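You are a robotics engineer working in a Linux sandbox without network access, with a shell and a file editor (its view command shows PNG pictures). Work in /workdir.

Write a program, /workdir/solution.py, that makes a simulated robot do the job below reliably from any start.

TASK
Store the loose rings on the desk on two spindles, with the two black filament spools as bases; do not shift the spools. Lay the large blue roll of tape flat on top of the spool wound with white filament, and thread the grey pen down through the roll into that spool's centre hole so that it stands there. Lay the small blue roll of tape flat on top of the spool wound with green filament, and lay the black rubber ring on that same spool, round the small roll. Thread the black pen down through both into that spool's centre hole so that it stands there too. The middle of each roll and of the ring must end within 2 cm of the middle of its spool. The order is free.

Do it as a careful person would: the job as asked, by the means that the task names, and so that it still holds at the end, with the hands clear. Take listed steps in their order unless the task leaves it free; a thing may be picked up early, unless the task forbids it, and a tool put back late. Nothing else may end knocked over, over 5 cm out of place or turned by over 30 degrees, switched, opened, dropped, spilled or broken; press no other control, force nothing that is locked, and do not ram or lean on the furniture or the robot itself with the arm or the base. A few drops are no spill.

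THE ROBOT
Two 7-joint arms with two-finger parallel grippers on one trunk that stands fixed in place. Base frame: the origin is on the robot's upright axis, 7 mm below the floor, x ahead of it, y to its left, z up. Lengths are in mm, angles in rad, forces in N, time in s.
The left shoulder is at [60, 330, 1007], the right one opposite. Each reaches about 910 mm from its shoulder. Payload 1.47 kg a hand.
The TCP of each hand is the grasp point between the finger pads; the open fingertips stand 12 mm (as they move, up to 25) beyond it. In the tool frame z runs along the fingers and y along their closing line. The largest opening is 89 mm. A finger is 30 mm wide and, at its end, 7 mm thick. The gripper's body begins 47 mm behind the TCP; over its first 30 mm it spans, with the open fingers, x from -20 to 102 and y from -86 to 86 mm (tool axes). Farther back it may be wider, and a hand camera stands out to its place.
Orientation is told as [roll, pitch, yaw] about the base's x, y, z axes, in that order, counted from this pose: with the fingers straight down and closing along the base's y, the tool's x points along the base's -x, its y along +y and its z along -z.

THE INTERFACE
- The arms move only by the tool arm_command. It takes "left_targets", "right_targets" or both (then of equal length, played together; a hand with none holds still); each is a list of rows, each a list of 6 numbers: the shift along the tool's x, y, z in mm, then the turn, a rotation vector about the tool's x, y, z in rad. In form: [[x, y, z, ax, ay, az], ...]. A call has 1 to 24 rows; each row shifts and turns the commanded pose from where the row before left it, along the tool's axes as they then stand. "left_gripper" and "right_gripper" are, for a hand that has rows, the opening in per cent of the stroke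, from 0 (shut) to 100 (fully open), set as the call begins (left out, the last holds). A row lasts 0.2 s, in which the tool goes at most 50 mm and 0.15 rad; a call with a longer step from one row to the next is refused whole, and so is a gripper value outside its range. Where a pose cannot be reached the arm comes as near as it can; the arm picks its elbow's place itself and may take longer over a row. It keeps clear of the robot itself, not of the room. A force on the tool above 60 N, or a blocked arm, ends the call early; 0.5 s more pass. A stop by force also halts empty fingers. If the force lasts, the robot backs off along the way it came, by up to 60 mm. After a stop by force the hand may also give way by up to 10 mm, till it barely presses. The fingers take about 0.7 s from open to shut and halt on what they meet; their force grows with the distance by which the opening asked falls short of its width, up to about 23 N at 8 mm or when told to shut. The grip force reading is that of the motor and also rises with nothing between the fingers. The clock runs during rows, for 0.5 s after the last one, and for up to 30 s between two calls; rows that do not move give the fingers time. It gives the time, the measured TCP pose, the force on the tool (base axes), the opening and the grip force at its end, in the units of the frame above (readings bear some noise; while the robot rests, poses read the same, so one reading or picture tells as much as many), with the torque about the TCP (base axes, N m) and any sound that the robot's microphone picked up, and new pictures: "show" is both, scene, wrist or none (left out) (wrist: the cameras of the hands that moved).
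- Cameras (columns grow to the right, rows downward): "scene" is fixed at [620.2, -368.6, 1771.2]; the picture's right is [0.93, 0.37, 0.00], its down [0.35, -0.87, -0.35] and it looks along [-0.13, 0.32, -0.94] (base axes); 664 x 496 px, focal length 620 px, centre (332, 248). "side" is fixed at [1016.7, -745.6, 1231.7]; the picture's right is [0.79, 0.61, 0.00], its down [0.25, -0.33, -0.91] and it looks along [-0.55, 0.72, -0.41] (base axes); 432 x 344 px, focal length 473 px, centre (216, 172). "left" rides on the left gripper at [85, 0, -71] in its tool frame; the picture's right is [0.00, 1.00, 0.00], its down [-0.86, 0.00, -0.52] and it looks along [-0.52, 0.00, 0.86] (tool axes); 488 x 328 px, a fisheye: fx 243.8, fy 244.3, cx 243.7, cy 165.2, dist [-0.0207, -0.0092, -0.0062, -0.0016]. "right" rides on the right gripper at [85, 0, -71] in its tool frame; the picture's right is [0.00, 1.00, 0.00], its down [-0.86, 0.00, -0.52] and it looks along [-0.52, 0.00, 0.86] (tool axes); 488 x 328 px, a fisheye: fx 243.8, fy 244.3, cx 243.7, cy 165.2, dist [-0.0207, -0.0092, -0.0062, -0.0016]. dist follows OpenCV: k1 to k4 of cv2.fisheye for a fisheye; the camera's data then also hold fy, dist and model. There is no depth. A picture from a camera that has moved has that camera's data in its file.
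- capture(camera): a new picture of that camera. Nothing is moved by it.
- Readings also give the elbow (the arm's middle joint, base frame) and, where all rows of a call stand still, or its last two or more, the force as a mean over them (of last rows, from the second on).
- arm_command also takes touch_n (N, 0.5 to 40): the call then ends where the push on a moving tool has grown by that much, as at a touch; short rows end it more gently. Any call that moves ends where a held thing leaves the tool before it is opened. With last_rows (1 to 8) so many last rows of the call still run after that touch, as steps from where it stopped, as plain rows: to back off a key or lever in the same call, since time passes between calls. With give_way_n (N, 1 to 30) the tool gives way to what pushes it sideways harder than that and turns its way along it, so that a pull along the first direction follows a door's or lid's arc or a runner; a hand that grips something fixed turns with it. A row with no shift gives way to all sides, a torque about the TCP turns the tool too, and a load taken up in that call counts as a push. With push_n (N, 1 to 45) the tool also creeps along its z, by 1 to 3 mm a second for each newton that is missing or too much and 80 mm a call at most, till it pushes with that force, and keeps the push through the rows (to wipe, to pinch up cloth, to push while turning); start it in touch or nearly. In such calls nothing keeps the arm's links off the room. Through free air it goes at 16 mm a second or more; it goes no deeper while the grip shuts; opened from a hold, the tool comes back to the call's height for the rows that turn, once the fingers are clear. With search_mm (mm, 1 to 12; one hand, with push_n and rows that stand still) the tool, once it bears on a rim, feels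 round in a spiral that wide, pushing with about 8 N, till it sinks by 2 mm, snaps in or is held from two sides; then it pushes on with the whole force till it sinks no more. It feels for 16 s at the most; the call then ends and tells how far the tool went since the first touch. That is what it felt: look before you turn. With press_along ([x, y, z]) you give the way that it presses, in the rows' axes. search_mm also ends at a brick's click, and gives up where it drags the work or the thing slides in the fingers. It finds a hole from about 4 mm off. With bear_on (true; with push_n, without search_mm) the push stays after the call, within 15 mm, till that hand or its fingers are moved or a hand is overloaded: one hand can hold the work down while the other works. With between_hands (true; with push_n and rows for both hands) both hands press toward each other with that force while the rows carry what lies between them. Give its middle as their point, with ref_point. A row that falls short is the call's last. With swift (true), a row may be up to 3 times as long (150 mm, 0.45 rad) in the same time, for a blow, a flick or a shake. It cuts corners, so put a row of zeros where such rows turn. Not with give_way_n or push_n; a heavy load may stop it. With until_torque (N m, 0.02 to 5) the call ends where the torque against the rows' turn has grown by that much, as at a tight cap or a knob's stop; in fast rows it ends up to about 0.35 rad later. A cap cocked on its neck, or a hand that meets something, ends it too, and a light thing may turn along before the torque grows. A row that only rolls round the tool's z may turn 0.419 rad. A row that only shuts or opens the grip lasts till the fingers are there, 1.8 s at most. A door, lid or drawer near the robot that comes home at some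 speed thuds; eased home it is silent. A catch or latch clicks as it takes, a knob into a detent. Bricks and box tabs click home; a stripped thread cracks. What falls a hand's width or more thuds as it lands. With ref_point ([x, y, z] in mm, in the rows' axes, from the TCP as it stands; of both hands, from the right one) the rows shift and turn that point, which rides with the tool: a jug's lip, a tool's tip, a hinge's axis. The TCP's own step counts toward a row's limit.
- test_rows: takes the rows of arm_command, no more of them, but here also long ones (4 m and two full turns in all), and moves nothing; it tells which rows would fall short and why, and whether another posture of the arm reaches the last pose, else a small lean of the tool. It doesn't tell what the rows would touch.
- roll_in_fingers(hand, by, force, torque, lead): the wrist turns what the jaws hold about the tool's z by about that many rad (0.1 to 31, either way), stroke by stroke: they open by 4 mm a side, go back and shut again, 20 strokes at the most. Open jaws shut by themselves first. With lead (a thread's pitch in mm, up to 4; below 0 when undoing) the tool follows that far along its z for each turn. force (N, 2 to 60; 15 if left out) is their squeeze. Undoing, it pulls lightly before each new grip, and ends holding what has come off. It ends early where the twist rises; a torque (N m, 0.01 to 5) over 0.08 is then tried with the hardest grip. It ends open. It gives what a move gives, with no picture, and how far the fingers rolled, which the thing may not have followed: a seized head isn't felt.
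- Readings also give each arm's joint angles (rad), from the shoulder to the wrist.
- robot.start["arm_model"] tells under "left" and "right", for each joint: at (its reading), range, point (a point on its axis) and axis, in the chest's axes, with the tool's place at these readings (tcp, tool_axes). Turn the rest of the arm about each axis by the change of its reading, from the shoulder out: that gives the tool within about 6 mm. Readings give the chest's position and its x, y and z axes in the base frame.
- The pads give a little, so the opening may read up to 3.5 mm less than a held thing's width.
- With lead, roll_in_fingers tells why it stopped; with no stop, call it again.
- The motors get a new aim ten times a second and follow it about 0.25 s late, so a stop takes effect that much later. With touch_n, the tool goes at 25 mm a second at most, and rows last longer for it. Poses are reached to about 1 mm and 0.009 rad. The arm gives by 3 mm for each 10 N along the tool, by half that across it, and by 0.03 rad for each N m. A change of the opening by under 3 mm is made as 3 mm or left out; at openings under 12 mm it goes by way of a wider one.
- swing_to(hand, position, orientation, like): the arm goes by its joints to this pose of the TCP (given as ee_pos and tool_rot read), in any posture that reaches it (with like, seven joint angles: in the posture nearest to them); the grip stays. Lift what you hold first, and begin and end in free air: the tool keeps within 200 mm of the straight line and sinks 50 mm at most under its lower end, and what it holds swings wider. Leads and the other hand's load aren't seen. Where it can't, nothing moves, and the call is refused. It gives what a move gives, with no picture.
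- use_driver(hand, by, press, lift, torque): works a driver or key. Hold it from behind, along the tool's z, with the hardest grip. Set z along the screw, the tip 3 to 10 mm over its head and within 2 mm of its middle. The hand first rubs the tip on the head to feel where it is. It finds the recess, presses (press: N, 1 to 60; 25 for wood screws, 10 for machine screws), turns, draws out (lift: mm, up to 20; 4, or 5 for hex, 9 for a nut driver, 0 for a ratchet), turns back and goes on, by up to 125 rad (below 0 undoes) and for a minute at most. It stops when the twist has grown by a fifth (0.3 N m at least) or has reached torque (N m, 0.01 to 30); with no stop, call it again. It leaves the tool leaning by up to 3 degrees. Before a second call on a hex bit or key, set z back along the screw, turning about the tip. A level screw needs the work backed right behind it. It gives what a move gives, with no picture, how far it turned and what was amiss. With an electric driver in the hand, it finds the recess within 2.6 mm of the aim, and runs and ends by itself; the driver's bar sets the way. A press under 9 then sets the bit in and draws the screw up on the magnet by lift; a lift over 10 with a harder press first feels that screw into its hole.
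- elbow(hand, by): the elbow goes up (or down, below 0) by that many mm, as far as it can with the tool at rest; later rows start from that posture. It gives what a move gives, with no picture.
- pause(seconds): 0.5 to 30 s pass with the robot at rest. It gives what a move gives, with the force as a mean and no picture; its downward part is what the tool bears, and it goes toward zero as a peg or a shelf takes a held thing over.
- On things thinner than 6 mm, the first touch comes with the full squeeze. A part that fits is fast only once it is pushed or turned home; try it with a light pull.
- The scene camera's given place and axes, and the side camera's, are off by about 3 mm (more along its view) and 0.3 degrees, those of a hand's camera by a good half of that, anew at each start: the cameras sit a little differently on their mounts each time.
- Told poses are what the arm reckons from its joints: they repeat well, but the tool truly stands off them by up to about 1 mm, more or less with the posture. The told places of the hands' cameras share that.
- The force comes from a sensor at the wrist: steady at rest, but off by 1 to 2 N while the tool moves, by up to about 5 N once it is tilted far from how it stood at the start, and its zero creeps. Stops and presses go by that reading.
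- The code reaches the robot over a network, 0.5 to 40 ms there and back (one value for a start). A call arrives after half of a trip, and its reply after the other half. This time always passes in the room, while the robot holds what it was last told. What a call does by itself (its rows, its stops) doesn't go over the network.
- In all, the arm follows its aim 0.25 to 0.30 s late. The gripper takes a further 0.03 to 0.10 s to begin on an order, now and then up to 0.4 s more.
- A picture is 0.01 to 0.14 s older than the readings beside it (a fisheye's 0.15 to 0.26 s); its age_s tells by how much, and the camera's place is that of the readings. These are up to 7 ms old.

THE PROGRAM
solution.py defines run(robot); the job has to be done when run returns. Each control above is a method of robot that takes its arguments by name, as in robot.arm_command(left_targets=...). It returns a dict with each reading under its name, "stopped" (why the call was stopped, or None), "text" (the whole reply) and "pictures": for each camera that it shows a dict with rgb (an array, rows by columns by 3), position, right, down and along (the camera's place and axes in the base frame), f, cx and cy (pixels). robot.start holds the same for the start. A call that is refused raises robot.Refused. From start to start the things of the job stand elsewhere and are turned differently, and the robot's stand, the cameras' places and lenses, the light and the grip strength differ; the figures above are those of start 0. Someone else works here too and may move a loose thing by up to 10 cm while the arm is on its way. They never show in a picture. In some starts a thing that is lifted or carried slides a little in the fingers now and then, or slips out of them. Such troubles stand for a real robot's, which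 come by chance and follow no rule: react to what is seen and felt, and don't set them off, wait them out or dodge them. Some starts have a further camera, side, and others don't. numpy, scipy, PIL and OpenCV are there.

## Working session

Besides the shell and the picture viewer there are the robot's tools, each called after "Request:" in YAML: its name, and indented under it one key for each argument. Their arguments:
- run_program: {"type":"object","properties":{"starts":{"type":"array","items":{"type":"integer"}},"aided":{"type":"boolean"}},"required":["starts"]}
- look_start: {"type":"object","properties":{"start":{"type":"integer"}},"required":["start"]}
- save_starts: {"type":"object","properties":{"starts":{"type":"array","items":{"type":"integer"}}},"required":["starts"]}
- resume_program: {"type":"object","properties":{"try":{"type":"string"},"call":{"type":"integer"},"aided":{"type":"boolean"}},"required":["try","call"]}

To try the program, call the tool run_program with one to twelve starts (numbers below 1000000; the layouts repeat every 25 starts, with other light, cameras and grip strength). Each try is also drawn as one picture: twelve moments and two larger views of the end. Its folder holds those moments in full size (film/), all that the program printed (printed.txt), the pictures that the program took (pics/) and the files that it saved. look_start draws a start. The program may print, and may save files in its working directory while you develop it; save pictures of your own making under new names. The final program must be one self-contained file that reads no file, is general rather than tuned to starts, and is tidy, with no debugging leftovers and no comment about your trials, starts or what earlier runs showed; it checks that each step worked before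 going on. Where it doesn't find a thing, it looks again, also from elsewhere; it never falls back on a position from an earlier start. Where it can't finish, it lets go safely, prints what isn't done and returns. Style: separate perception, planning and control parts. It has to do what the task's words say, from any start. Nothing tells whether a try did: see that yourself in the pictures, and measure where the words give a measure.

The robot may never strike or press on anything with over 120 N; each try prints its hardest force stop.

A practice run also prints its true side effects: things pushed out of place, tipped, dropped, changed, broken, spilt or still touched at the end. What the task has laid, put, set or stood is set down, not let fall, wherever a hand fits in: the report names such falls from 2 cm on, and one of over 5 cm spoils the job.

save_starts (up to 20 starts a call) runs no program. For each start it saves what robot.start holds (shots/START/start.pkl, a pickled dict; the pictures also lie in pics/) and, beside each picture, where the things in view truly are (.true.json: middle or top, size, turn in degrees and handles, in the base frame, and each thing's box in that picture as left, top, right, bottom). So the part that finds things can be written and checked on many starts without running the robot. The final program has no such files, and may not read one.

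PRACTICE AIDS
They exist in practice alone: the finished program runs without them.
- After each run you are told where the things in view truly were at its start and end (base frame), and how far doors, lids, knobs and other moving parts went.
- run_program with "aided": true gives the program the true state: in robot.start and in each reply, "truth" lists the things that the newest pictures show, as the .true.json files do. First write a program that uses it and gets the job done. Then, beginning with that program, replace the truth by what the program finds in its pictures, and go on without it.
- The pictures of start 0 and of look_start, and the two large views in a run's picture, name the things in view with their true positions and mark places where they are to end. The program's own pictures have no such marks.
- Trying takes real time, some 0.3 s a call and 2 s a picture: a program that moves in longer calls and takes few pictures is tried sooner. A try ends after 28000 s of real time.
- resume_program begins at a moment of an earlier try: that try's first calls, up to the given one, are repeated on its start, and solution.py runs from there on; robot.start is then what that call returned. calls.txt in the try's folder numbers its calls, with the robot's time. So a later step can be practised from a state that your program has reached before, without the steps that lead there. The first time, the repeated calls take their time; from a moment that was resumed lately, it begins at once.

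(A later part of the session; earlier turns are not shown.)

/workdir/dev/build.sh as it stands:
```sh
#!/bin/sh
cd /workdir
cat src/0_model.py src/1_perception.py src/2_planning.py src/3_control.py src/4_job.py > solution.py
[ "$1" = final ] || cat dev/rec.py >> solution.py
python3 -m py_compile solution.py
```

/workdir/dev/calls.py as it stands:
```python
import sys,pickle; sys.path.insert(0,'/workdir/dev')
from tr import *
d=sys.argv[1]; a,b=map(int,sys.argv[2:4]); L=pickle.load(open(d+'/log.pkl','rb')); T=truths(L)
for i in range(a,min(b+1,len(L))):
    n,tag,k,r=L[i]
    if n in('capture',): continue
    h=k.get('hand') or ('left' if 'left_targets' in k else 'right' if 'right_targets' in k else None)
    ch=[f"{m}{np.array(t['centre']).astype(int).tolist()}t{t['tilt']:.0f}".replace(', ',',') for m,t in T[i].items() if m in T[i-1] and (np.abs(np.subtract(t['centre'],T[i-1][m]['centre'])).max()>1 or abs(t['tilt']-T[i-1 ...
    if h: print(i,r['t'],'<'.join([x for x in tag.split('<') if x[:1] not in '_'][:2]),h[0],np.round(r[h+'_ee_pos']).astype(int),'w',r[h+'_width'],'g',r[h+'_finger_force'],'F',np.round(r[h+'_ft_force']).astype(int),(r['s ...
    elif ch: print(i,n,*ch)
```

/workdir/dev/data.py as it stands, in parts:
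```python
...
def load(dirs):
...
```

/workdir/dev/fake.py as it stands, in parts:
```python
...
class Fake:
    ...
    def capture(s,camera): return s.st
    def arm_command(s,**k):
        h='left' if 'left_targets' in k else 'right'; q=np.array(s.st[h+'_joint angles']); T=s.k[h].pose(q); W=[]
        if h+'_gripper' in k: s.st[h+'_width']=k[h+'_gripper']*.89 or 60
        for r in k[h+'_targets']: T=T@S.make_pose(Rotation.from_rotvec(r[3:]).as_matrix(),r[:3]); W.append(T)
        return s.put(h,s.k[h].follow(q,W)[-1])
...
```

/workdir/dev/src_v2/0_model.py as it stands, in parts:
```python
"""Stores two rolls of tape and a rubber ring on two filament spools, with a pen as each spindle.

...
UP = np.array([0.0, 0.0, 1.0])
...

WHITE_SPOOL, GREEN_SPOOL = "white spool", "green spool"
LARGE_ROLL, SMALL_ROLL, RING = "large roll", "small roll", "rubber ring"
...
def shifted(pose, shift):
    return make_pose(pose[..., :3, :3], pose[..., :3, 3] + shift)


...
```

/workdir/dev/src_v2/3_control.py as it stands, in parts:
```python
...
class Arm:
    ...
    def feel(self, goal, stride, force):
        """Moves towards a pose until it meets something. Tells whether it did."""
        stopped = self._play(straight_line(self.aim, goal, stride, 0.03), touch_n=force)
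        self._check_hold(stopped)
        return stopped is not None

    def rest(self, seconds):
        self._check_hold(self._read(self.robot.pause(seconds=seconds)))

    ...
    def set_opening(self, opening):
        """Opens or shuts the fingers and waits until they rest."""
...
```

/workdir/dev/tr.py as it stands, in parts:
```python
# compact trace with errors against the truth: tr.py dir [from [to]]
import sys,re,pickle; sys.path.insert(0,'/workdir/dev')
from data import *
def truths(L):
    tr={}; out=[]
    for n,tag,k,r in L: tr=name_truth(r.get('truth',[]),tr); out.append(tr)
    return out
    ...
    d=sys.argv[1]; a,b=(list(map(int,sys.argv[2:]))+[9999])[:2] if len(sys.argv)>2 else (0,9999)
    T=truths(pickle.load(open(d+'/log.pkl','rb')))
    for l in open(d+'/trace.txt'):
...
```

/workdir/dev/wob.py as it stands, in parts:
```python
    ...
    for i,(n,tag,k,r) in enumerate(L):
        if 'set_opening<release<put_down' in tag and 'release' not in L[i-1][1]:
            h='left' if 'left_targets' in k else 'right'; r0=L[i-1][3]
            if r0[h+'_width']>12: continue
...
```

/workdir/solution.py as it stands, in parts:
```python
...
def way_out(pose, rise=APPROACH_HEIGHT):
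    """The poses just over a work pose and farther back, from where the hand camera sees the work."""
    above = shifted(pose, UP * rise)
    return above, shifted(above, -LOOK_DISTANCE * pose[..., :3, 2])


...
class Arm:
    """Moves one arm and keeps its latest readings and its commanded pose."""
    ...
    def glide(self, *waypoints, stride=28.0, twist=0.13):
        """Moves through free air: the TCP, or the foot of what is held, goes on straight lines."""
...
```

Request:
resume_program:
  try: "036_start190"
  call: 65
  aided: true

```text
start 190: the program ran to its end; ended at 117 s after 32 calls; force stops 0; side effects: none; picture: runs/043_start190/film.png
truly, at the start (base frame, mm): masking tape middle [715.0, 155.0, 743.0], turned 32.0 degrees; filament spool middle [563.0, -44.0, 750.0], turned 126.0 degrees; pen middle [378.0, -30.0, 735.0], turned -37.0 degrees; insulating tape middle [524.0, 141.0, 740.0], turned 22.0 degrees; filament spool middle [676.0, -236.0, 750.0], turned -152.0 degrees; ball stand middle [829.0, -80.0, 740.0], turned 46.0 degrees; pen middle [464.0, -199.0, 735.0], turned -33.0 degrees; keyboard esc key middle [724.0, -354.0, 745.0], slid to -0.0 (shut 0.0, open 3.0); keyboard letter z key middle [748.0, -351.0, 745.0], slid to -0.0 (shut 0.0, open 3.0); keyboard letter a key middle [758.0, -333.0, 745.0], slid to -0.0 (shut 0.0, open 3.0); keyboard letter x key middle [760.0, -367.0, 745.0], slid to -0.0 (shut 0.0, open 3.0); keyboard letter s key middle [770.0, -348.0, 745.0], slid to -0.0 (shut 0.0, open 3.0); keyboard letter q key middle [770.0, -316.0, 745.0], slid to -0.0 (shut 0.0, open 3.0); keyboard letter c key middle [772.0, -382.0, 745.0], slid to -0.0 (shut 0.0, open 3.0); keyboard letter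 w key middle [782.0, -332.0, 745.0], slid to -0.0 (shut 0.0, open 3.0); keyboard letter d key middle [782.0, -364.0, 745.0], slid to -0.0 (shut 0.0, open 3.0)
truly, at the end (base frame, mm): masking tape middle [715.0, 155.0, 743.0], turned 32.0 degrees; filament spool middle [563.0, -44.0, 750.0], turned 126.0 degrees; pen middle [378.0, -30.0, 735.0], turned -37.0 degrees; insulating tape middle [675.0, -234.0, 780.0], turned -21.0 degrees; filament spool middle [674.0, -235.0, 750.0], turned -154.0 degrees; ball stand middle [669.0, -230.0, 780.0], turned -54.0 degrees; pen middle [464.0, -199.0, 735.0], turned -33.0 degrees; keyboard one key middle [780.0, -298.0, 745.0], slid to -0.0 (shut 0.0, open 3.0); keyboard letter q key middle [770.0, -316.0, 745.0], slid to -0.0 (shut 0.0, open 3.0); keyboard letter a key middle [758.0, -333.0, 745.0], slid to -0.0 (shut 0.0, open 3.0); keyboard esc key middle [724.0, -354.0, 745.0], slid to -0.0 (shut 0.0, open 3.0); keyboard two key middle [792.0, -313.0, 745.0], slid to -0.0 (shut 0.0, open 3.0); keyboard letter z key middle [748.0, -351.0, 745.0], slid to -0.0 (shut 0.0, open 3.0); keyboard letter w key middle [782.0, -332.0, 745.0], slid to -0.0 (shut 0.0, open 3.0); keyboard letter s key middle [770.0, -348.0, 745.0], slid to -0.0 (shut 0.0, open 3.0); keyboard three key middle [804.0, -329.0, 745.0], slid to -0.0 (shut 0.0, open 3.0)
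truly, parts that move: keyboard esc key slides from 0 (shut) to 3 (open) mm: -0 at the start, -0 to -0 on the way, -0 at the end; keyboard letter z key slides from 0 (shut) to 3 (open) mm: -0 at the start, -0 to -0 on the way, -0 at the end; keyboard letter a key slides from 0 (shut) to 3 (open) mm: -0 at the start, -0 to -0 on the way, -0 at the end; keyboard letter x key slides from 0 (shut) to 3 (open) mm: -0 at the start, -0 to -0 on the way, -0 at the end; keyboard letter s key slides from 0 (shut) to 3 (open) mm: -0 at the start, -0 to -0 on the way, -0 at the end; keyboard letter q key slides from 0 (shut) to 3 (open) mm: -0 at the start, -0 to -0 on the way, -0 at the end; keyboard letter c key slides from 0 (shut) to 3 (open) mm: -0 at the start, -0 to -0 on the way, -0 at the end; keyboard letter w key slides from 0 (shut) to 3 (open) mm: -0 at the start, -0 to -0 on the way, -0 at the end
0 [618.4, -198.7, 810.6] [-0.4, -0.3, 0.0] [([669.0, -230.0, 780.0], 0)]
wait [618.4, -198.7, 810.6] [-0.2, -0.3, 0.1] [([669.0, -230.0, 780.0], 0)]
6 [618.0, -199.0, 816.4] [0.0, -0.4, 0.1] [([669.0, -230.0, 780.0], 0)]
12 [618.5, -198.5, 822.4] [-0.2, -0.4, 0.0] [([669.0, -230.0, 780.0], 0)]
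18 [618.5, -198.5, 828.6] [-0.1, -0.4, 0.0] [([669.0, -230.0, 780.0], 0)]
26 [618.0, -198.7, 836.1] [-0.1, -0.4, 0.1] [([669.0, -230.0, 780.0], 0)]
35 [618.3, -198.4, 845.9] [-0.2, -0.5, 0.1] [([669.0, -230.0, 780.0], 0)]
back [621.1, -189.0, 864.1] [-0.1, -0.4, 0.1] [([669.0, -230.0, 780.0], 0)]
back [624.5, -179.9, 882.7] [-0.1, -0.5, 0.0] [([669.0, -230.0, 780.0], 0)]
back [628.7, -170.4, 901.8] [-0.2, -0.4, 0.0] [([669.0, -230.0, 780.0], 0)]
back [631.8, -161.2, 920.1] [0.0, -0.4, -0.1] [([669.0, -230.0, 780.0], 0)]
```

```bash
cd /workdir && dev/build.sh final && cat >> solution.py <<'EOF'
def run(robot):
    arm=Arm(robot,'right')
    def say(tag):
        r=robot.pause(seconds=0.5); c=robot.capture(camera="right")
        print(tag,r['right_ee_pos'],r['right_ft_force'],[(t['centre'],t['tilt']) for t in c['truth'] if t['name'] in('ball stand',)])
    above,look=way_out(arm.aim); a=arm.aim
    arm.glide(above); say('up'); arm.glide(look); say('back')
    for k in range(3):
        arm.glide(above); arm.glide(a,stride=4); say('down')
        arm.glide(above,look); say('both')
EOF
ls runs/042_start190/pics runs/040_start190/pics | tail; python - <<'EOF'
import cv2,glob,numpy as np
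ims=[]
for d in ('040','041','042'):
    f=sorted(glob.glob(f'/workdir/runs/{d}_start190/pics/*_right.png'))[-1]
    im=cv2.imread(f); im=(255*(im/255.)**0.45).astype(np.uint8); ims.append(cv2.resize(im[120:300,170:320],None,fx=4,fy=4,interpolation=cv2.INTER_CUBIC))
cv2.imwrite('/tmp/m.png',np.hstack(ims))
EOF
```

```text
runs/040_start190/pics:
081_right.json
081_right.png

runs/042_start190/pics:
086_right.json
086_right.png
```

Request:
resume_program:
  try: "036_start190"
  call: 65
  aided: true

```text
start 190: the program ran to its end; ended at 127 s after 27 calls; force stops 0; side effects: none; picture: runs/044_start190/film.png
truly, at the start (base frame, mm): masking tape middle [715.0, 155.0, 743.0], turned 32.0 degrees; filament spool middle [563.0, -44.0, 750.0], turned 126.0 degrees; pen middle [378.0, -30.0, 735.0], turned -37.0 degrees; insulating tape middle [524.0, 141.0, 740.0], turned 22.0 degrees; filament spool middle [676.0, -236.0, 750.0], turned -152.0 degrees; ball stand middle [829.0, -80.0, 740.0], turned 46.0 degrees; pen middle [464.0, -199.0, 735.0], turned -33.0 degrees; keyboard esc key middle [724.0, -354.0, 745.0], slid to -0.0 (shut 0.0, open 3.0); keyboard letter z key middle [748.0, -351.0, 745.0], slid to -0.0 (shut 0.0, open 3.0); keyboard letter a key middle [758.0, -333.0, 745.0], slid to -0.0 (shut 0.0, open 3.0); keyboard letter x key middle [760.0, -367.0, 745.0], slid to -0.0 (shut 0.0, open 3.0); keyboard letter s key middle [770.0, -348.0, 745.0], slid to -0.0 (shut 0.0, open 3.0); keyboard letter q key middle [770.0, -316.0, 745.0], slid to -0.0 (shut 0.0, open 3.0); keyboard letter c key middle [772.0, -382.0, 745.0], slid to -0.0 (shut 0.0, open 3.0); keyboard letter w key middle [782.0, -332.0, 745.0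], slid to -0.0 (shut 0.0, open 3.0); keyboard letter d key middle [782.0, -364.0, 745.0], slid to -0.0 (shut 0.0, open 3.0)
truly, at the end (base frame, mm): masking tape middle [715.0, 155.0, 743.0], turned 32.0 degrees; filament spool middle [563.0, -44.0, 750.0], turned 126.0 degrees; pen middle [378.0, -30.0, 735.0], turned -37.0 degrees; insulating tape middle [675.0, -234.0, 780.0], turned -21.0 degrees; filament spool middle [674.0, -235.0, 750.0], turned -154.0 degrees; ball stand middle [669.0, -230.0, 780.0], turned -54.0 degrees; pen middle [464.0, -199.0, 735.0], turned -33.0 degrees; keyboard one key middle [780.0, -298.0, 745.0], slid to -0.0 (shut 0.0, open 3.0); keyboard letter q key middle [770.0, -316.0, 745.0], slid to -0.0 (shut 0.0, open 3.0); keyboard letter a key middle [758.0, -333.0, 745.0], slid to -0.0 (shut 0.0, open 3.0); keyboard esc key middle [724.0, -354.0, 745.0], slid to -0.0 (shut 0.0, open 3.0); keyboard two key middle [792.0, -313.0, 745.0], slid to -0.0 (shut 0.0, open 3.0); keyboard letter z key middle [748.0, -351.0, 745.0], slid to -0.0 (shut 0.0, open 3.0); keyboard letter w key middle [782.0, -332.0, 745.0], slid to -0.0 (shut 0.0, open 3.0); keyboard letter s key middle [770.0, -348.0, 745.0], slid to -0.0 (shut 0.0, open 3.0); keyboard three key middle [804.0, -329.0, 745.0], slid to -0.0 (shut 0.0, open 3.0)
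truly, parts that move: keyboard esc key slides from 0 (shut) to 3 (open) mm: -0 at the start, -0 to -0 on the way, -0 at the end; keyboard letter z key slides from 0 (shut) to 3 (open) mm: -0 at the start, -0 to -0 on the way, -0 at the end; keyboard letter a key slides from 0 (shut) to 3 (open) mm: -0 at the start, -0 to -0 on the way, -0 at the end; keyboard letter x key slides from 0 (shut) to 3 (open) mm: -0 at the start, -0 to -0 on the way, -0 at the end; keyboard letter s key slides from 0 (shut) to 3 (open) mm: -0 at the start, -0 to -0 on the way, -0 at the end; keyboard letter q key slides from 0 (shut) to 3 (open) mm: -0 at the start, -0 to -0 on the way, -0 at the end; keyboard letter c key slides from 0 (shut) to 3 (open) mm: -0 at the start, -0 to -0 on the way, -0 at the end; keyboard letter w key slides from 0 (shut) to 3 (open) mm: -0 at the start, -0 to -0 on the way, -0 at the end
up [618.2, -198.5, 845.3] [-0.2, -0.4, 0.1] [([669.0, -230.0, 780.0], 0)]
back [632.8, -160.8, 919.7] [-0.2, -0.2, 0.2] [([669.0, -230.0, 780.0], 0)]
down [618.0, -198.6, 810.8] [-0.1, -0.5, 0.0] [([669.0, -230.0, 780.0], 0)]
both [632.4, -160.5, 920.4] [-0.2, -0.4, 0.0] [([669.0, -230.0, 780.0], 0)]
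down [618.1, -198.2, 811.0] [-0.1, -0.4, 0.0] [([669.0, -230.0, 780.0], 0)]
both [632.3, -160.8, 920.7] [-0.2, -0.3, 0.1] [([669.0, -230.0, 780.0], 0)]
down [618.1, -198.6, 811.1] [-0.1, -0.5, 0.1] [([669.0, -230.0, 780.0], 0)]
both [632.4, -160.1, 920.5] [0.1, -0.6, 0.0] [([669.0, -230.0, 780.0], 0)]
```

```bash
cd /workdir && cat > solution.py <<'EOF'
def run(robot):
    print({k:v for k,v in robot.start.items() if k in('right_ee_pos','right_tool_rot','right_width','text')})
    print([t for t in robot.start['truth'] if t['name'] in('ball stand','insulating tape')])
    for i in range(3):
        r=robot.pause(seconds=0.5); c=robot.capture(camera="right")
        print([t for t in c['truth'] if t['name'] in('ball stand',)])
EOF
```

```text
(no output)
```

Request:
resume_program:
  try: "036_start190"
  call: 66
  aided: true

```text
start 190: the program ran to its end; ended at 100 s after 6 calls; force stops 0; side effects: none; picture: runs/045_start190/film.png
truly, at the start (base frame, mm): masking tape middle [715.0, 155.0, 743.0], turned 32.0 degrees; filament spool middle [563.0, -44.0, 750.0], turned 126.0 degrees; pen middle [378.0, -30.0, 735.0], turned -37.0 degrees; insulating tape middle [524.0, 141.0, 740.0], turned 22.0 degrees; filament spool middle [676.0, -236.0, 750.0], turned -152.0 degrees; ball stand middle [829.0, -80.0, 740.0], turned 46.0 degrees; pen middle [464.0, -199.0, 735.0], turned -33.0 degrees; keyboard esc key middle [724.0, -354.0, 745.0], slid to -0.0 (shut 0.0, open 3.0); keyboard letter z key middle [748.0, -351.0, 745.0], slid to -0.0 (shut 0.0, open 3.0); keyboard letter a key middle [758.0, -333.0, 745.0], slid to -0.0 (shut 0.0, open 3.0); keyboard letter x key middle [760.0, -367.0, 745.0], slid to -0.0 (shut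 0.0, open 3.0); keyboard letter s key middle [770.0, -348.0, 745.0], slid to -0.0 (shut 0.0, open 3.0); keyboard letter q key middle [770.0, -316.0, 745.0], slid to -0.0 (shut 0.0, open 3.0); keyboard letter c key middle [772.0, -382.0, 745.0], slid to -0.0 (shut 0.0, open 3.0); keyboard letter w key middle [782.0, -332.0, 745.0], slid to -0.0 (shut 0.0, open 3.0); keyboard letter d key middle [782.0, -364.0, 745.0], slid to -0.0 (shut 0.0, open 3.0)
truly, at the end (base frame, mm): masking tape middle [715.0, 155.0, 743.0], turned 32.0 degrees; filament spool middle [563.0, -44.0, 750.0], turned 126.0 degrees; pen middle [378.0, -30.0, 735.0], turned -37.0 degrees; insulating tape middle [675.0, -234.0, 780.0], turned -21.0 degrees; filament spool middle [674.0, -235.0, 750.0], turned -154.0 degrees; ball stand middle [669.0, -230.0, 780.0], turned -54.0 degrees; pen middle [464.0, -199.0, 735.0], turned -33.0 degrees; keyboard one key middle [780.0, -298.0, 745.0], slid to -0.0 (shut 0.0, open 3.0); keyboard letter q key middle [770.0, -316.0, 745.0], slid to -0.0 (shut 0.0, open 3.0); keyboard letter a key middle [758.0, -333.0, 745.0], slid to -0.0 (shut 0.0, open 3.0); keyboard esc key middle [724.0, -354.0, 745.0], slid to -0.0 (shut 0.0, open 3.0); keyboard two key middle [792.0, -313.0, 745.0], slid to -0.0 (shut 0.0, open 3.0); keyboard letter z key middle [748.0, -351.0, 745.0], slid to -0.0 (shut 0.0, open 3.0); keyboard letter w key middle [782.0, -332.0, 745.0], slid to -0.0 (shut 0.0, open 3.0); keyboard letter s key middle [770.0, -348.0, 745.0], slid to -0.0 (shut 0.0, open 3.0); keyboard three key middle [804.0, -329.0, 745.0], slid to -0.0 (shut 0.0, open 3.0)
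truly, parts that move: keyboard esc key slides from 0 (shut) to 3 (open) mm: -0 at the start, -0 to -0 on the way, -0 at the end; keyboard letter z key slides from 0 (shut) to 3 (open) mm: -0 at the start, -0 to -0 on the way, -0 at the end; keyboard letter a key slides from 0 (shut) to 3 (open) mm: -0 at the start, -0 to -0 on the way, -0 at the end; keyboard letter x key slides from 0 (shut) to 3 (open) mm: -0 at the start, -0 to -0 on the way, -0 at the end; keyboard letter s key slides from 0 (shut) to 3 (open) mm: -0 at the start, -0 to -0 on the way, -0 at the end; keyboard letter q key slides from 0 (shut) to 3 (open) mm: -0 at the start, -0 to -0 on the way, -0 at the end; keyboard letter c key slides from 0 (shut) to 3 (open) mm: -0 at the start, -0 to -0 on the way, -0 at the end; keyboard letter w key slides from 0 (shut) to 3 (open) mm: -0 at the start, -0 to -0 on the way, -0 at the end
{'text': "t: 96.4\nleft_ee_pos: [325.2, 330.4, 1076.7]\nleft_tool_rot: [0.0, 0.0, -0.648]\nleft_ft_force: [-0.1, -0.2, -0.2]\nleft_torque: [0.04, 0.0, -0.01]\nleft_width: 88.9\nleft_finger_force: 0.1\nleft_joint angles: [0.007, -0.73, -0.005, 2.342, -0.003, 1.529, 2.498]\nleft_elbow: [-96.1, 331.0, 1260.1]\nright_ee_pos: [632.4, -160.7, 920.2]\nright_tool_rot: [0.084, -0.485, -2.115]\nright_ft_force: [-0.2, -0.4, -0.1]\nright_torque: [0.05, -0.05, 0.02]\nright_width: 30.4\nright_finger_force: 0.0\nright_joint angles: [0.628, 0.857, -0.386, 0.977, -0.086, 1.667, -0.721]\nright_elbow: [277.0, -196.9, 1162.0]\nright joints allow a turn about the tool's z of: [4.014, -2.443]\nchest position: [-0.0, -0.0, 1007.0]\nchest axes: [[1.0, 0.0, 0.0], [0.0, 1.0, 0.0], [0.0, 0.0, 1.0]]", 'right_ee_pos': [632.4, -160.7, 920.2], 'right_tool_rot': [0.084, -0.485, -2.115], 'right_width': 30.4}
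[{'name': 'insulating tape', 'centre': [675.0, -234.0, 780.0], 'size': [62.0, 62.0, 19.0], 'yaw': -21.0, 'tilt': 0, 'foot_top_z': [770.0, 789.0]}, {'name': 'ball stand', 'centre': [669.0, -230.0, 780.0], 'size': [147.0, 147.0, 28.0], 'yaw': -54.0, 'tilt': 0, 'foot_top_z': [766.0, 794.0]}]
[{'name': 'ball stand', 'centre': [669.0, -230.0, 780.0], 'size': [147.0, 147.0, 28.0], 'yaw': -54.0, 'tilt': 0, 'foot_top_z': [766.0, 794.0]}]
[{'name': 'ball stand', 'centre': [669.0, -230.0, 780.0], 'size': [147.0, 147.0, 28.0], 'yaw': -54.0, 'tilt': 0, 'foot_top_z': [766.0, 794.0]}]
[{'name': 'ball stand', 'centre': [669.0, -230.0, 780.0], 'size': [147.0, 147.0, 28.0], 'yaw': -54.0, 'tilt': 0, 'foot_top_z': [766.0, 794.0]}]
```

```bash
cd /workdir && python - <<'EOF'
import cv2,glob,numpy as np
ims=[]
for f in ('036_start190/pics/066_right.png','036_start190/pics/072_right.png','038_start190/pics/*_right.png','039_start190/pics/*_right.png'):
    f=sorted(glob.glob(f'/workdir/runs/{f}'))[-1]
    im=cv2.imread(f); im=(255*(im/255.)**0.5).astype(np.uint8); im=cv2.resize(im,None,fx=1.5,fy=1.5,interpolation=cv2.INTER_CUBIC); cv2.putText(im,f[14:],(5,18),0,.6,(0,255,255),1); ims.append(im)
cv2.imwrite('/tmp/m.png',np.vstack([np.hstack(ims[:2]),np.hstack(ims[2:])]))
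EOF
```

```text
(no output)
```

View /tmp/m.png

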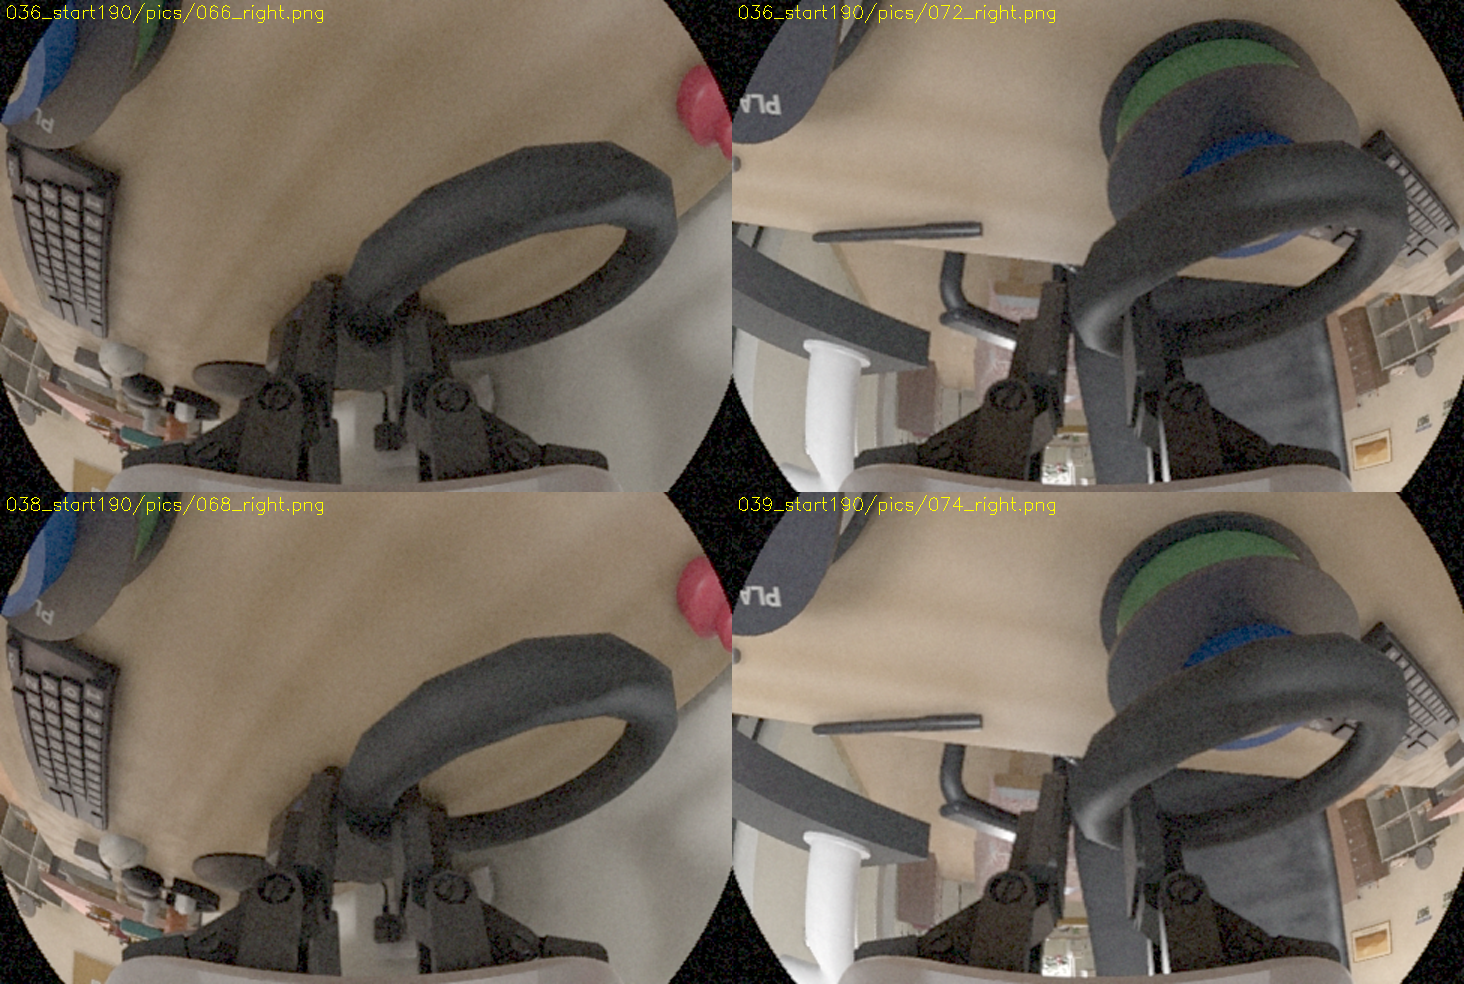

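```bash
cd /workdir && cat dev/tr.py; cat > dev/ringlog.py <<'EOF'
import sys,pickle,glob,os; sys.path.insert(0,'/workdir/dev')
from tr import *
from scipy.spatial.transform import Rotation
FD=np.diag([-1.,1,-1])
for d in sys.argv[1:]:
    if not os.path.exists(d+'/log.pkl'): continue
    L=pickle.load(open(d+'/log.pkl','rb'))
    if 'truth' not in L[0][3]: continue
    T=truths(L)
    for i,(n,tag,k,r) in enumerate(L):
        if 'release<put_down' in tag and 'release' not in L[i-1][1]:
            h='left' if 'left_targets' in k else 'right'; t=L[i-1][3]
            g=T[i-1].get('rubber ring'); p=np.array(t[h+'_ee_pos'])
            if np.linalg.norm(p-g['centre'])>80 or not 19<t[h+'_width']<23: continue
            R=Rotation.from_euler('xyz',t[h+'_tool_rot']).as_matrix()@FD
            sp=np.array(T[i-1]['green spool']['centre']); u=(p-sp)*[1,1,0]; u/=np.linalg.norm(u); v=np.cross([0,0,1],u); v*=np.sign(v@R[:,0])
            j=max(j for j in range(i) if L[j][0]=='capture'); e=min(j for j in range(i,len(L)) if L[j][0]=='capture')
            f=lambda m:'(%3.0f %3.0f %3.0f t%2.0f)'%((c:=np.array(T[m]['rubber ring']['centre'])-T[m]['green spool']['centre'])@u,c@v,c[2]-30,T[m]['rubber ring']['tilt'])
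            tip=p[2]-25*abs(R[2,2])-15*abs(R[2,0])-sp[2]-20
            print(d[5:],h[0],'lean%3.0f roll%3.0f'%(np.degrees(R[2,0]),np.degrees(R[2,1]*np.sign(R[:,1]@u))),'tip%5.1f'%tip,'hov',f(j),'tch',f(i-1),'opn',f(e-3),'end',f(e),'sp%2.0f'%np.linalg.norm(np.subtract(T[e]['green spool']['centre'],T[j]['green spool']['centre'])),'dz%5.1f'%(T[j]['rubber ring']['centre'][2]-L[j-1][3][h+'_ee_pos'][2]+25*abs(R[2,2])+15*abs(R[2,0])))
EOF
python dev/ringlog.py runs/029_* runs/03[0-7]_*
```

```text
# compact trace with errors against the truth: tr.py dir [from [to]]
import sys,re,pickle; sys.path.insert(0,'/workdir/dev')
from data import *
def truths(L):
    tr={}; out=[]
    for n,tag,k,r in L: tr=name_truth(r.get('truth',[]),tr); out.append(tr)
    return out
if __name__=='__main__':
    d=sys.argv[1]; a,b=(list(map(int,sys.argv[2:]))+[9999])[:2] if len(sys.argv)>2 else (0,9999)
    T=truths(pickle.load(open(d+'/log.pkl','rb')))
    for l in open(d+'/trace.txt'):
        i=int(l.split()[0])
        if not a<=i<=b: continue
        l=re.sub(r' [01]\.\ds$','',l.rstrip())
        m=re.search(r'-> <([a-z ]+)(\[.*?\])(ax\[.*?\])? (.*)>',l)
        if m and ' refit ' in l:
            c=np.array(eval(m[2])); cand=[np.array(t['centre']) for n,t in T[i].items() if KIND[n]==KIND[m[1]]]
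            e=min((c-x for x in cand),key=np.linalg.norm) if cand else c
            print(i,'   ',m[1],*e.round().astype(int),(m[3] or '').replace(' ',''),m[4])
        elif not(re.search(r' (_accept|confirm\w*|locate|held|let_go|identify_spools) ',l) and 'False' not in l and 'SETBACK' not in l): print(re.sub(r'\.\d(?=[,\]])','',l).replace(', ',','))
029_start75 r lean-10 roll -0 tip  3.8 hov (  9  -1  38 t 1) tch (  9  -1   1 t 1) opn ( 10  -2   0 t 0) end ( 10  -2   0 t 0) sp 0 dz  7.0
029_start76 l lean  0 roll  0 tip  1.9 hov (  8  -0  38 t 0) tch (  8  -0   0 t 0) opn (  8  -0   0 t 0) end (  8  -0   0 t 0) sp 0 dz  7.7
029_start77 r lean-20 roll -0 tip  1.5 hov (  9  -1  39 t 0) tch (  8  -1   1 t 1) opn (  8  -1   0 t 0) end (  8  -1   0 t 0) sp 0 dz  8.1
029_start78 l lean 20 roll -0 tip  2.5 hov (  7   2  39 t 0) tch (  7   2   0 t 0) opn (  7   2   0 t 0) end (  7   2   0 t 0) sp 0 dz  7.3
029_start79 l lean 20 roll -0 tip  2.7 hov (  8  -0  38 t 0) tch (  7   0   0 t 0) opn (  8  -1   0 t 0) end (  8  -1   0 t 0) sp 0 dz  6.9
029_start80 r lean  0 roll -0 tip  1.4 hov (  8  -1  39 t 0) tch (  8  -1   0 t 0) opn (  8  -1   0 t 0) end (  8  -1   0 t 0) sp 0 dz  8.1
029_start81 l lean 20 roll -0 tip  1.9 hov (  9   1  40 t 0) tch (  9  -0   0 t 0) opn (  9  -0   0 t 0) end (  9  -0   0 t 0) sp 0 dz  8.6
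029_start82 r lean-20 roll -0 tip  2.4 hov (  9  -2  38 t 0) tch (  9  -2   0 t 0) opn (  9  -2   0 t 0) end (  9  -2   0 t 0) sp 0 dz  7.9
029_start85 l lean 27 roll  0 tip  1.4 hov (  6  -1  38 t 0) tch (  7  -1   0 t 1) opn (  7  -1   0 t 0) end (  7  -1   0 t 0) sp 0 dz  8.2
029_start87 r lean-19 roll -0 tip  4.8 hov (  9  -1  39 t 2) tch (  9  -1   3 t 2) opn (  9  -2   0 t 0) end (  9  -2   0 t 0) sp 0 dz  8.1
029_start88 r lean  0 roll -0 tip  1.6 hov (  8   1  39 t 1) tch (  7   1   0 t 0) opn (  7   1   0 t 0) end (  7   1   0 t 0) sp 0 dz  8.1
029_start89 r lean 20 roll  0 tip  2.1 hov (  8   2  39 t 1) tch (  8   1   1 t 1) opn (  8   1   0 t 0) end (  8   1   0 t 0) sp 0 dz  8.5
032_start151 l lean  0 roll -0 tip  0.5 hov (  9  -1  38 t 0) tch (  7  -1   0 t 0) opn (  8  -0   0 t 0) end (  8  -0   0 t 0) sp 0 dz  8.4
032_start152 r lean-19 roll  0 tip  2.8 hov (  8  -3  38 t 0) tch (  8  -3   0 t 0) opn (  8  -3   0 t 0) end (  8  -3   0 t 0) sp 0 dz  7.4
032_start153 l lean 20 roll -0 tip  0.3 hov (  8   3  39 t 0) tch (  8   2   0 t 0) opn (  8   3   0 t 0) end (  8   3   0 t 0) sp 0 dz  9.5
032_start154 l lean 27 roll  0 tip  3.1 hov (  6  -0  38 t 0) tch (  6  -0   1 t 0) opn (  6  -0   0 t 0) end (  6  -0   0 t 0) sp 0 dz  7.2
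032_start156 l lean-19 roll  0 tip  1.9 hov (  8  -3  39 t 0) tch (  7  -4   1 t 0) opn (  7  -4   0 t 0) end (  7  -4   0 t 0) sp 0 dz  8.8
032_start157 r lean-20 roll -0 tip  0.5 hov (  7  -3  40 t 1) tch (  7  -2   0 t 1) opn (  7  -2   0 t 0) end (  7  -2   0 t 0) sp 0 dz 10.1
032_start159 r lean 20 roll -0 tip  2.3 hov (  8   2  38 t 0) tch (  7   2   0 t 1) opn (  7   3   0 t 1) end (  7   3   0 t 1) sp 0 dz  7.7
032_start160 l lean 27 roll -0 tip  1.6 hov (  6   1  38 t 1) tch (  6   1   0 t 1) opn (  6   1   0 t 0) end (  6   1   0 t 0) sp 0 dz  8.2
032_start161 r lean 27 roll -0 tip  1.5 hov (  6  -1  39 t 0) tch (  6  -1   0 t 1) opn (  6  -1   0 t 0) end (  6  -1   0 t 0) sp 0 dz  8.6
032_start162 r lean-10 roll -0 tip  2.0 hov (  9  -1  40 t 0) tch (  9  -1   1 t 0) opn (  9  -1   0 t 0) end (  9  -1   0 t 0) sp 0 dz  8.9
032_start163 r lean  0 roll  0 tip  1.9 hov (  8   1  40 t 0) tch (  7   1   0 t 0) opn (  8   0   0 t 0) end (  8   0   0 t 0) sp 0 dz  8.1
032_start164 r lean-19 roll -0 tip  2.1 hov (  7  -0  39 t 0) tch (  6   0   0 t 1) opn (  6   0   0 t 0) end (  6   0   0 t 0) sp 0 dz  8.4
035_start16 r lean 43 roll -0 tip  1.5 hov (  8  -1  40 t 0) tch (  8  -1   1 t 1) opn (  8  -1   0 t 0) end (  8  -1   0 t 0) sp 0 dz  9.1
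035_start41 r lean 43 roll -0 tip  0.2 hov (  8  -2  39 t 0) tch (  8  -2   0 t 0) opn (  8  -2   0 t 0) end (  8  -2   0 t 0) sp 0 dz  9.8
035_start66 r lean 43 roll -0 tip  1.0 hov (  9  -2  40 t 1) tch (  7  -3   1 t 1) opn (  8  -1   0 t 0) end (  8  -1   0 t 0) sp 0 dz  9.4
035_start91 r lean 43 roll -0 tip  0.9 hov (  9  -4  38 t 0) tch (  8  -3   0 t 0) opn (  8  -7   0 t 0) end (  8  -7   0 t 0) sp 1 dz  9.1
037_start190 r lean 25 roll -2 tip  9.7 hov (  8  -4  32 t 7) tch (  6   0   4 t 3) opn (  8  -0   0 t 0) end (  8  -0   0 t 0) sp 0 dz  1.4
```

```bash
cd /workdir && python dev/calls.py runs/037_start190 46 70; python dev/tr.py runs/037_start190 50 70; grep -l "seat .*rubber ring" runs/*/trace.txt | while read f; do grep "seat .*rubber ring" $f | awk -v f=$f '{s=$0; n=split(s,a,"->"); x=a[1]; y=a[2]; sub(/.*seat \[/,"",x); sub(/\] $/,"",x); sub(/^ /,"",y); sub(/ [0-9.]*s$/,"",y); if (x!=y) print f, $0}'; done; grep -c "rubber ring slipped" runs/*/printed.txt | grep -v ":0"
```

```text
46 68.2 feel<descend r [775 -53 758] w 41.7 g 0.3 F [0 0 0] row 8 : the force on the tool changed by a
47 69.4 glide<descend r [775 -53 760] w 41.7 g 0.1 F [0 0 0] 
50 71.7 set_opening<pick_up r [775 -53 761] w 20.3 g 24.4 F [ 1 -1  0]  rubber ring[828,-77,740]t0
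51 72.7 set_opening<pick_up r [775 -53 761] w 20.3 g 24.7 F [-2 -1  2] 
52 74.4 glide<carry r [775 -54 840] w 20.3 g 25.1 F [ 0  0 -2]  rubber ring[827,-78,819]t0
55 80.2 glide<carry r [ 736 -209  840] w 19.5 g 23.6 F [ 0  0 -2]  rubber ring[682,-229,813]t7
58 82.7 glide<lower r [ 728 -215  843] w 19.5 g 23.8 F [ 0  0 -2]  rubber ring[674,-238,818]t3
59 85.7 feel<lower r [ 729 -214  810] w 19.5 g 23.4 F [ 0  0 -2]  rubber ring[675,-238,785]t3
60 87.4 glide<lower r [ 737 -211  809] w 19.5 g 22.9 F [ 1  0 -1]  rubber ring[683,-234,784]t3
61 88.8 feel<lower r [ 737 -211  809] w 19.5 g 22.9 F [ 0 -1  0] row 4 : the force on the tool changed by a
62 90.0 set_opening<release r [ 737 -211  809] w 24.2 g 0.4 F [1 0 0]  rubber ring[684,-233,780]t1
64 93.2 set_opening<release r [ 737 -211  809] w 30.0 g 0.1 F [0 0 0] 
65 95.9 glide<release r [ 726 -175  920] w 30.0 g 0.1 F [0 0 0] 
68 100.3 swing<travel r [ 313 -408 1077] w 30.0 g 0.0 F [0 0 0] 
69 102.8 swing<travel l [675 129 880] w 88.9 g 0.0 F [0 0 0] 
70 104.4 set_opening<pick_up l [675 130 881] w 41.7 g 0.1 F [0 0 0] 
51  pick_up [G(right cost2.8 lean20 o42 [776,-52,759]) rubber ring[675,-236,778]] -> True
54  seat [rubber ring[-3,59,20]ax[0.34,-0,-0.94]] -> rubber ring[-3,59,20]ax[0.34,-0,-0.94]
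57   seat [rubber ring[-3,59,20]ax[0.34,-0,-0.94]] -> rubber ring[-9,58,24]ax[0.44,0.03,-0]
61   lower [] -> True
67  put_down [rubber ring[675,-236,778]] -> None
67 store [rubber ring] -> None
67  next_move [large roll] -> [G(left cost0.4 lean0 o42 [675,130,761]) large roll[562,-44,783]]
runs/018_start8/trace.txt 53  seat [rubber ring[-0.0, -59.0, 19.4]ax[-0.17, -0.0, -0.98]] -> rubber ring[-7.2, -57.6, 26.4]ax[-0.12, -0.03, -0.99] 0.0s
runs/018_start8/trace.txt 53  seat [rubber ring[-0.0, -59.0, 19.4]ax[-0.17, -0.0, -0.98]] -> rubber ring[-7.2, -57.6, 26.4]ax[-0.12, -0.03, -0.99] 0.0s
runs/024_start50/trace.txt 142   seat [rubber ring[3.2, -59.0, 20.7]ax[-0.34, -0.0, -0.94]] -> rubber ring[6.6, -58.6, 21.9]ax[-0.43, -0.05, -0.9] 0.0s
runs/027_start56/trace.txt 97   seat [rubber ring[-3.2, -59.0, 20.7]ax[0.34, 0.0, -0.94]] -> rubber ring[-4.2, -58.4, 22.3]ax[0.41, 0.0, -0.91] 0.0s
runs/028_start60/trace.txt 96  seat [rubber ring[-6.4, -59.0, 20.4]ax[0.47, 0.0, -0.88]] -> SETBACK the rubber ring is askew in the fingers 0.0s
runs/028_start60/trace.txt 138  seat [rubber ring[-3.2, -59.0, 20.7]ax[0.34, 0.0, -0.94]] -> SETBACK the rubber ring is askew in the fingers 0.0s
runs/028_start60/trace.txt 179  seat [rubber ring[3.2, 59.0, 20.7]ax[-0.34, -0.0, -0.94]] -> SETBACK the rubber ring is askew in the fingers 0.0s
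runs/028_start60/trace.txt 219  seat [rubber ring[-3.2, -59.0, 20.7]ax[0.34, 0.0, -0.94]] -> SETBACK the rubber ring is askew in the fingers 0.0s
runs/028_start60/trace.txt 261  seat [rubber ring[3.2, -59.0, 20.7]ax[-0.34, 0.0, -0.94]] -> rubber ring[13.3, -59.9, 23.7]ax[-0.44, -0.1, -0.89] 0.0s
runs/028_start60/trace.txt 261  seat [rubber ring[3.2, -59.0, 20.7]ax[-0.34, 0.0, -0.94]] -> rubber ring[13.3, -59.9, 23.7]ax[-0.44, -0.1, -0.89] 0.0s
runs/028_start60/trace.txt 314  seat [rubber ring[-3.2, 59.0, 20.7]ax[0.34, -0.0, -0.94]] -> rubber ring[-11.3, 58.5, 26.7]ax[0.43, 0.07, -0.9] 0.1s
runs/028_start60/trace.txt 314  seat [rubber ring[-3.2, 59.0, 20.7]ax[0.34, -0.0, -0.94]] -> rubber ring[-11.3, 58.5, 26.7]ax[0.43, 0.07, -0.9] 0.0s
runs/029_start78/trace.txt 59   seat [rubber ring[-3.2, -59.0, 20.7]ax[0.34, 0.0, -0.94]] -> rubber ring[-12.0, -58.4, 22.0]ax[0.49, -0.04, -0.87] 0.0s
runs/032_start162/trace.txt 55  seat [rubber ring[3.2, 59.0, 20.7]ax[-0.34, 0.0, -0.94]] -> SETBACK the rubber ring is askew in the fingers 0.0s
runs/032_start162/trace.txt 98   seat [rubber ring[3.2, -59.0, 20.7]ax[-0.34, 0.0, -0.94]] -> rubber ring[8.5, -59.7, 23.1]ax[-0.29, -0.07, -0.95] 0.0s
runs/037_start190/trace.txt 57   seat [rubber ring[-3.2, 59.0, 20.7]ax[0.34, -0.0, -0.94]] -> rubber ring[-9.3, 58.1, 24.1]ax[0.44, 0.03, -0.9] 0.1s
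```

```bash
cd /workdir && diff <(head -66 runs/036_start190/calls.txt) <(head -66 runs/045_start190/calls.txt) | head -20; ls runs/036_start190/film; python - <<'EOF'
import cv2,glob,numpy as np
ims=[]
for f in ('040_start190/pics/*_right.png','041_start190/pics/*_right.png','045_start190/pics/*_right.png','036_start190/pics/084_right.png'):
    f=sorted(glob.glob(f'/workdir/runs/{f}'))[-1]
    im=cv2.imread(f); im=(255*(im/255.)**0.5).astype(np.uint8); im=cv2.resize(im,None,fx=1.5,fy=1.5,interpolation=cv2.INTER_CUBIC); cv2.putText(im,f[14:],(5,18),0,.6,(0,255,255),1); ims.append(im)
cv2.imwrite('/tmp/m.png',np.vstack([np.hstack(ims[:2]),np.hstack(ims[2:])]))
EOF
```

```text
62,66c62,66
< 62 89.7 s arm_command
< 63 90.9 s arm_command
< 64 92.9 s pause
< 65 94.1 s arm_command
< 66 96.7 s arm_command
---
> 62 89.4 s arm_command
> 63 90.6 s arm_command
> 64 92.6 s pause
> 65 93.8 s arm_command
> 66 96.4 s arm_command
00_0s.png
01_42s.png
02_106s.png
03_171s.png
04_268s.png
05_498s.png
06_598s.png
07_779s.png
08_932s.png
09_1098s.png
10_1382s.png
11_1480s.png
```

View /tmp/m.png

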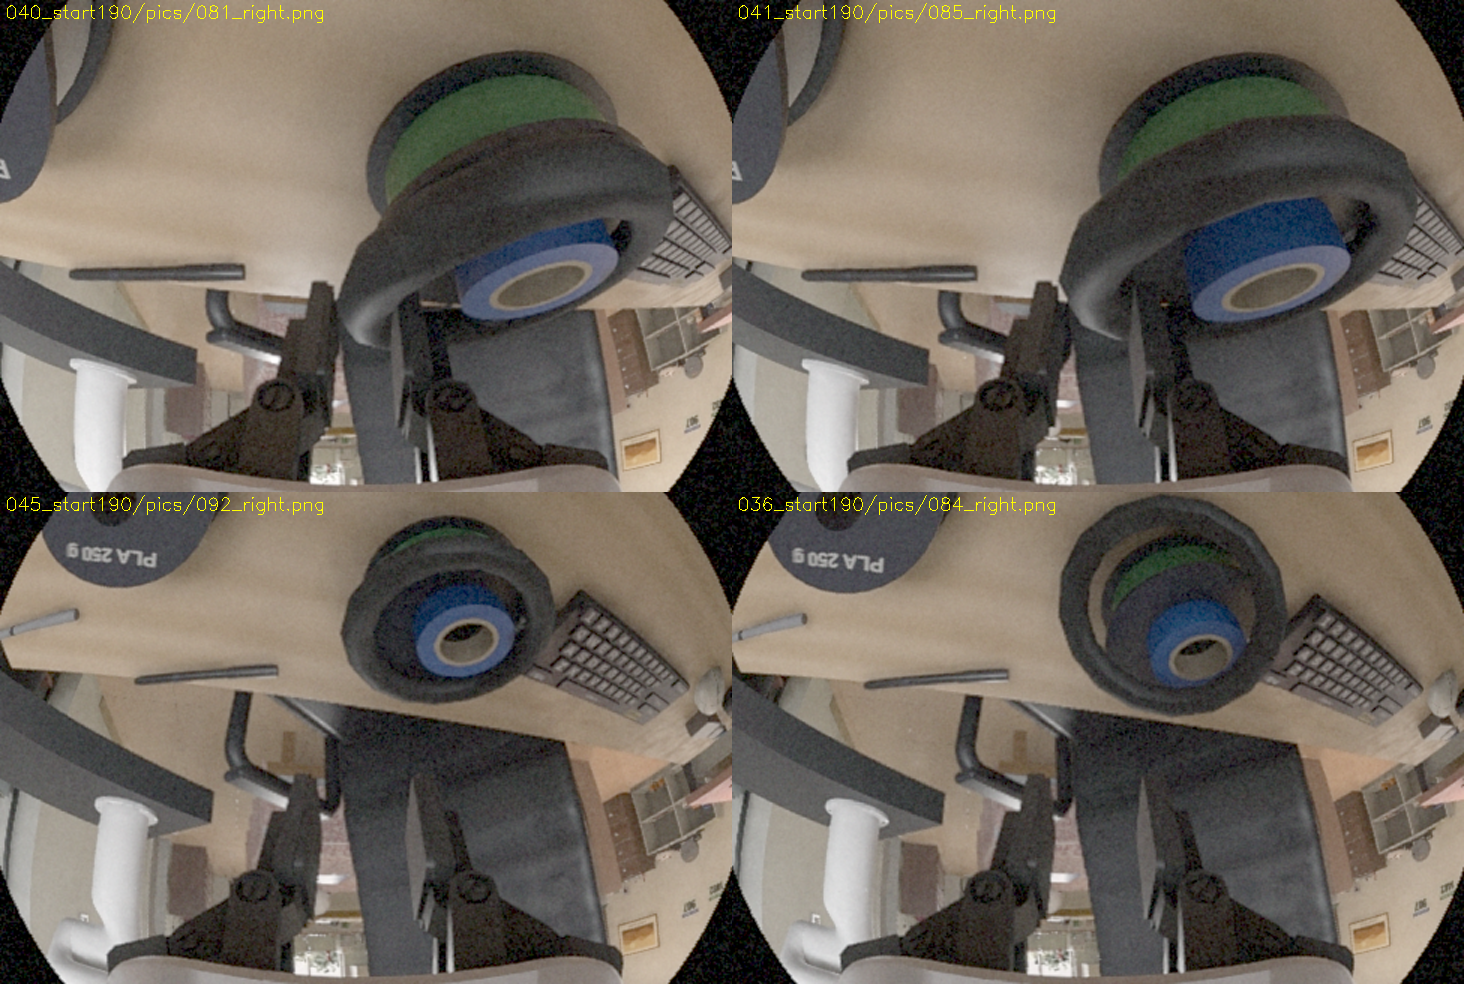

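```bash
cd /workdir && dev/build.sh final && cat > dev/stub_say.py <<'EOF'
def say(robot,tag,hand='right'):
    r=robot.arm_command(**{hand+'_targets':[[0]*6]})
    print(tag,r[hand+'_ee_pos'][2],'w',r[hand+'_width'],'F',r[hand+'_ft_force'],'T',r[hand+'_torque'],*[(*map(int,t['centre']),t['tilt']) for t in r['truth'] if t['name'] in('ball stand','filament spool') and t['centre'][1]<-150])
EOF
cat dev/stub_say.py >> solution.py; cat >> solution.py <<'EOF'
def run(robot):
    arm=Arm(robot,'right'); robot.capture(camera='right'); say(robot,'start')
    a=arm.aim
    print(arm.feel(shifted(a,-UP*12),1.0,4.0)); say(robot,'touch')
    arm.set_opening(24.3); say(robot,'open'); arm.rest(1.5); say(robot,'rest')
EOF
```

```text
(no output)
```

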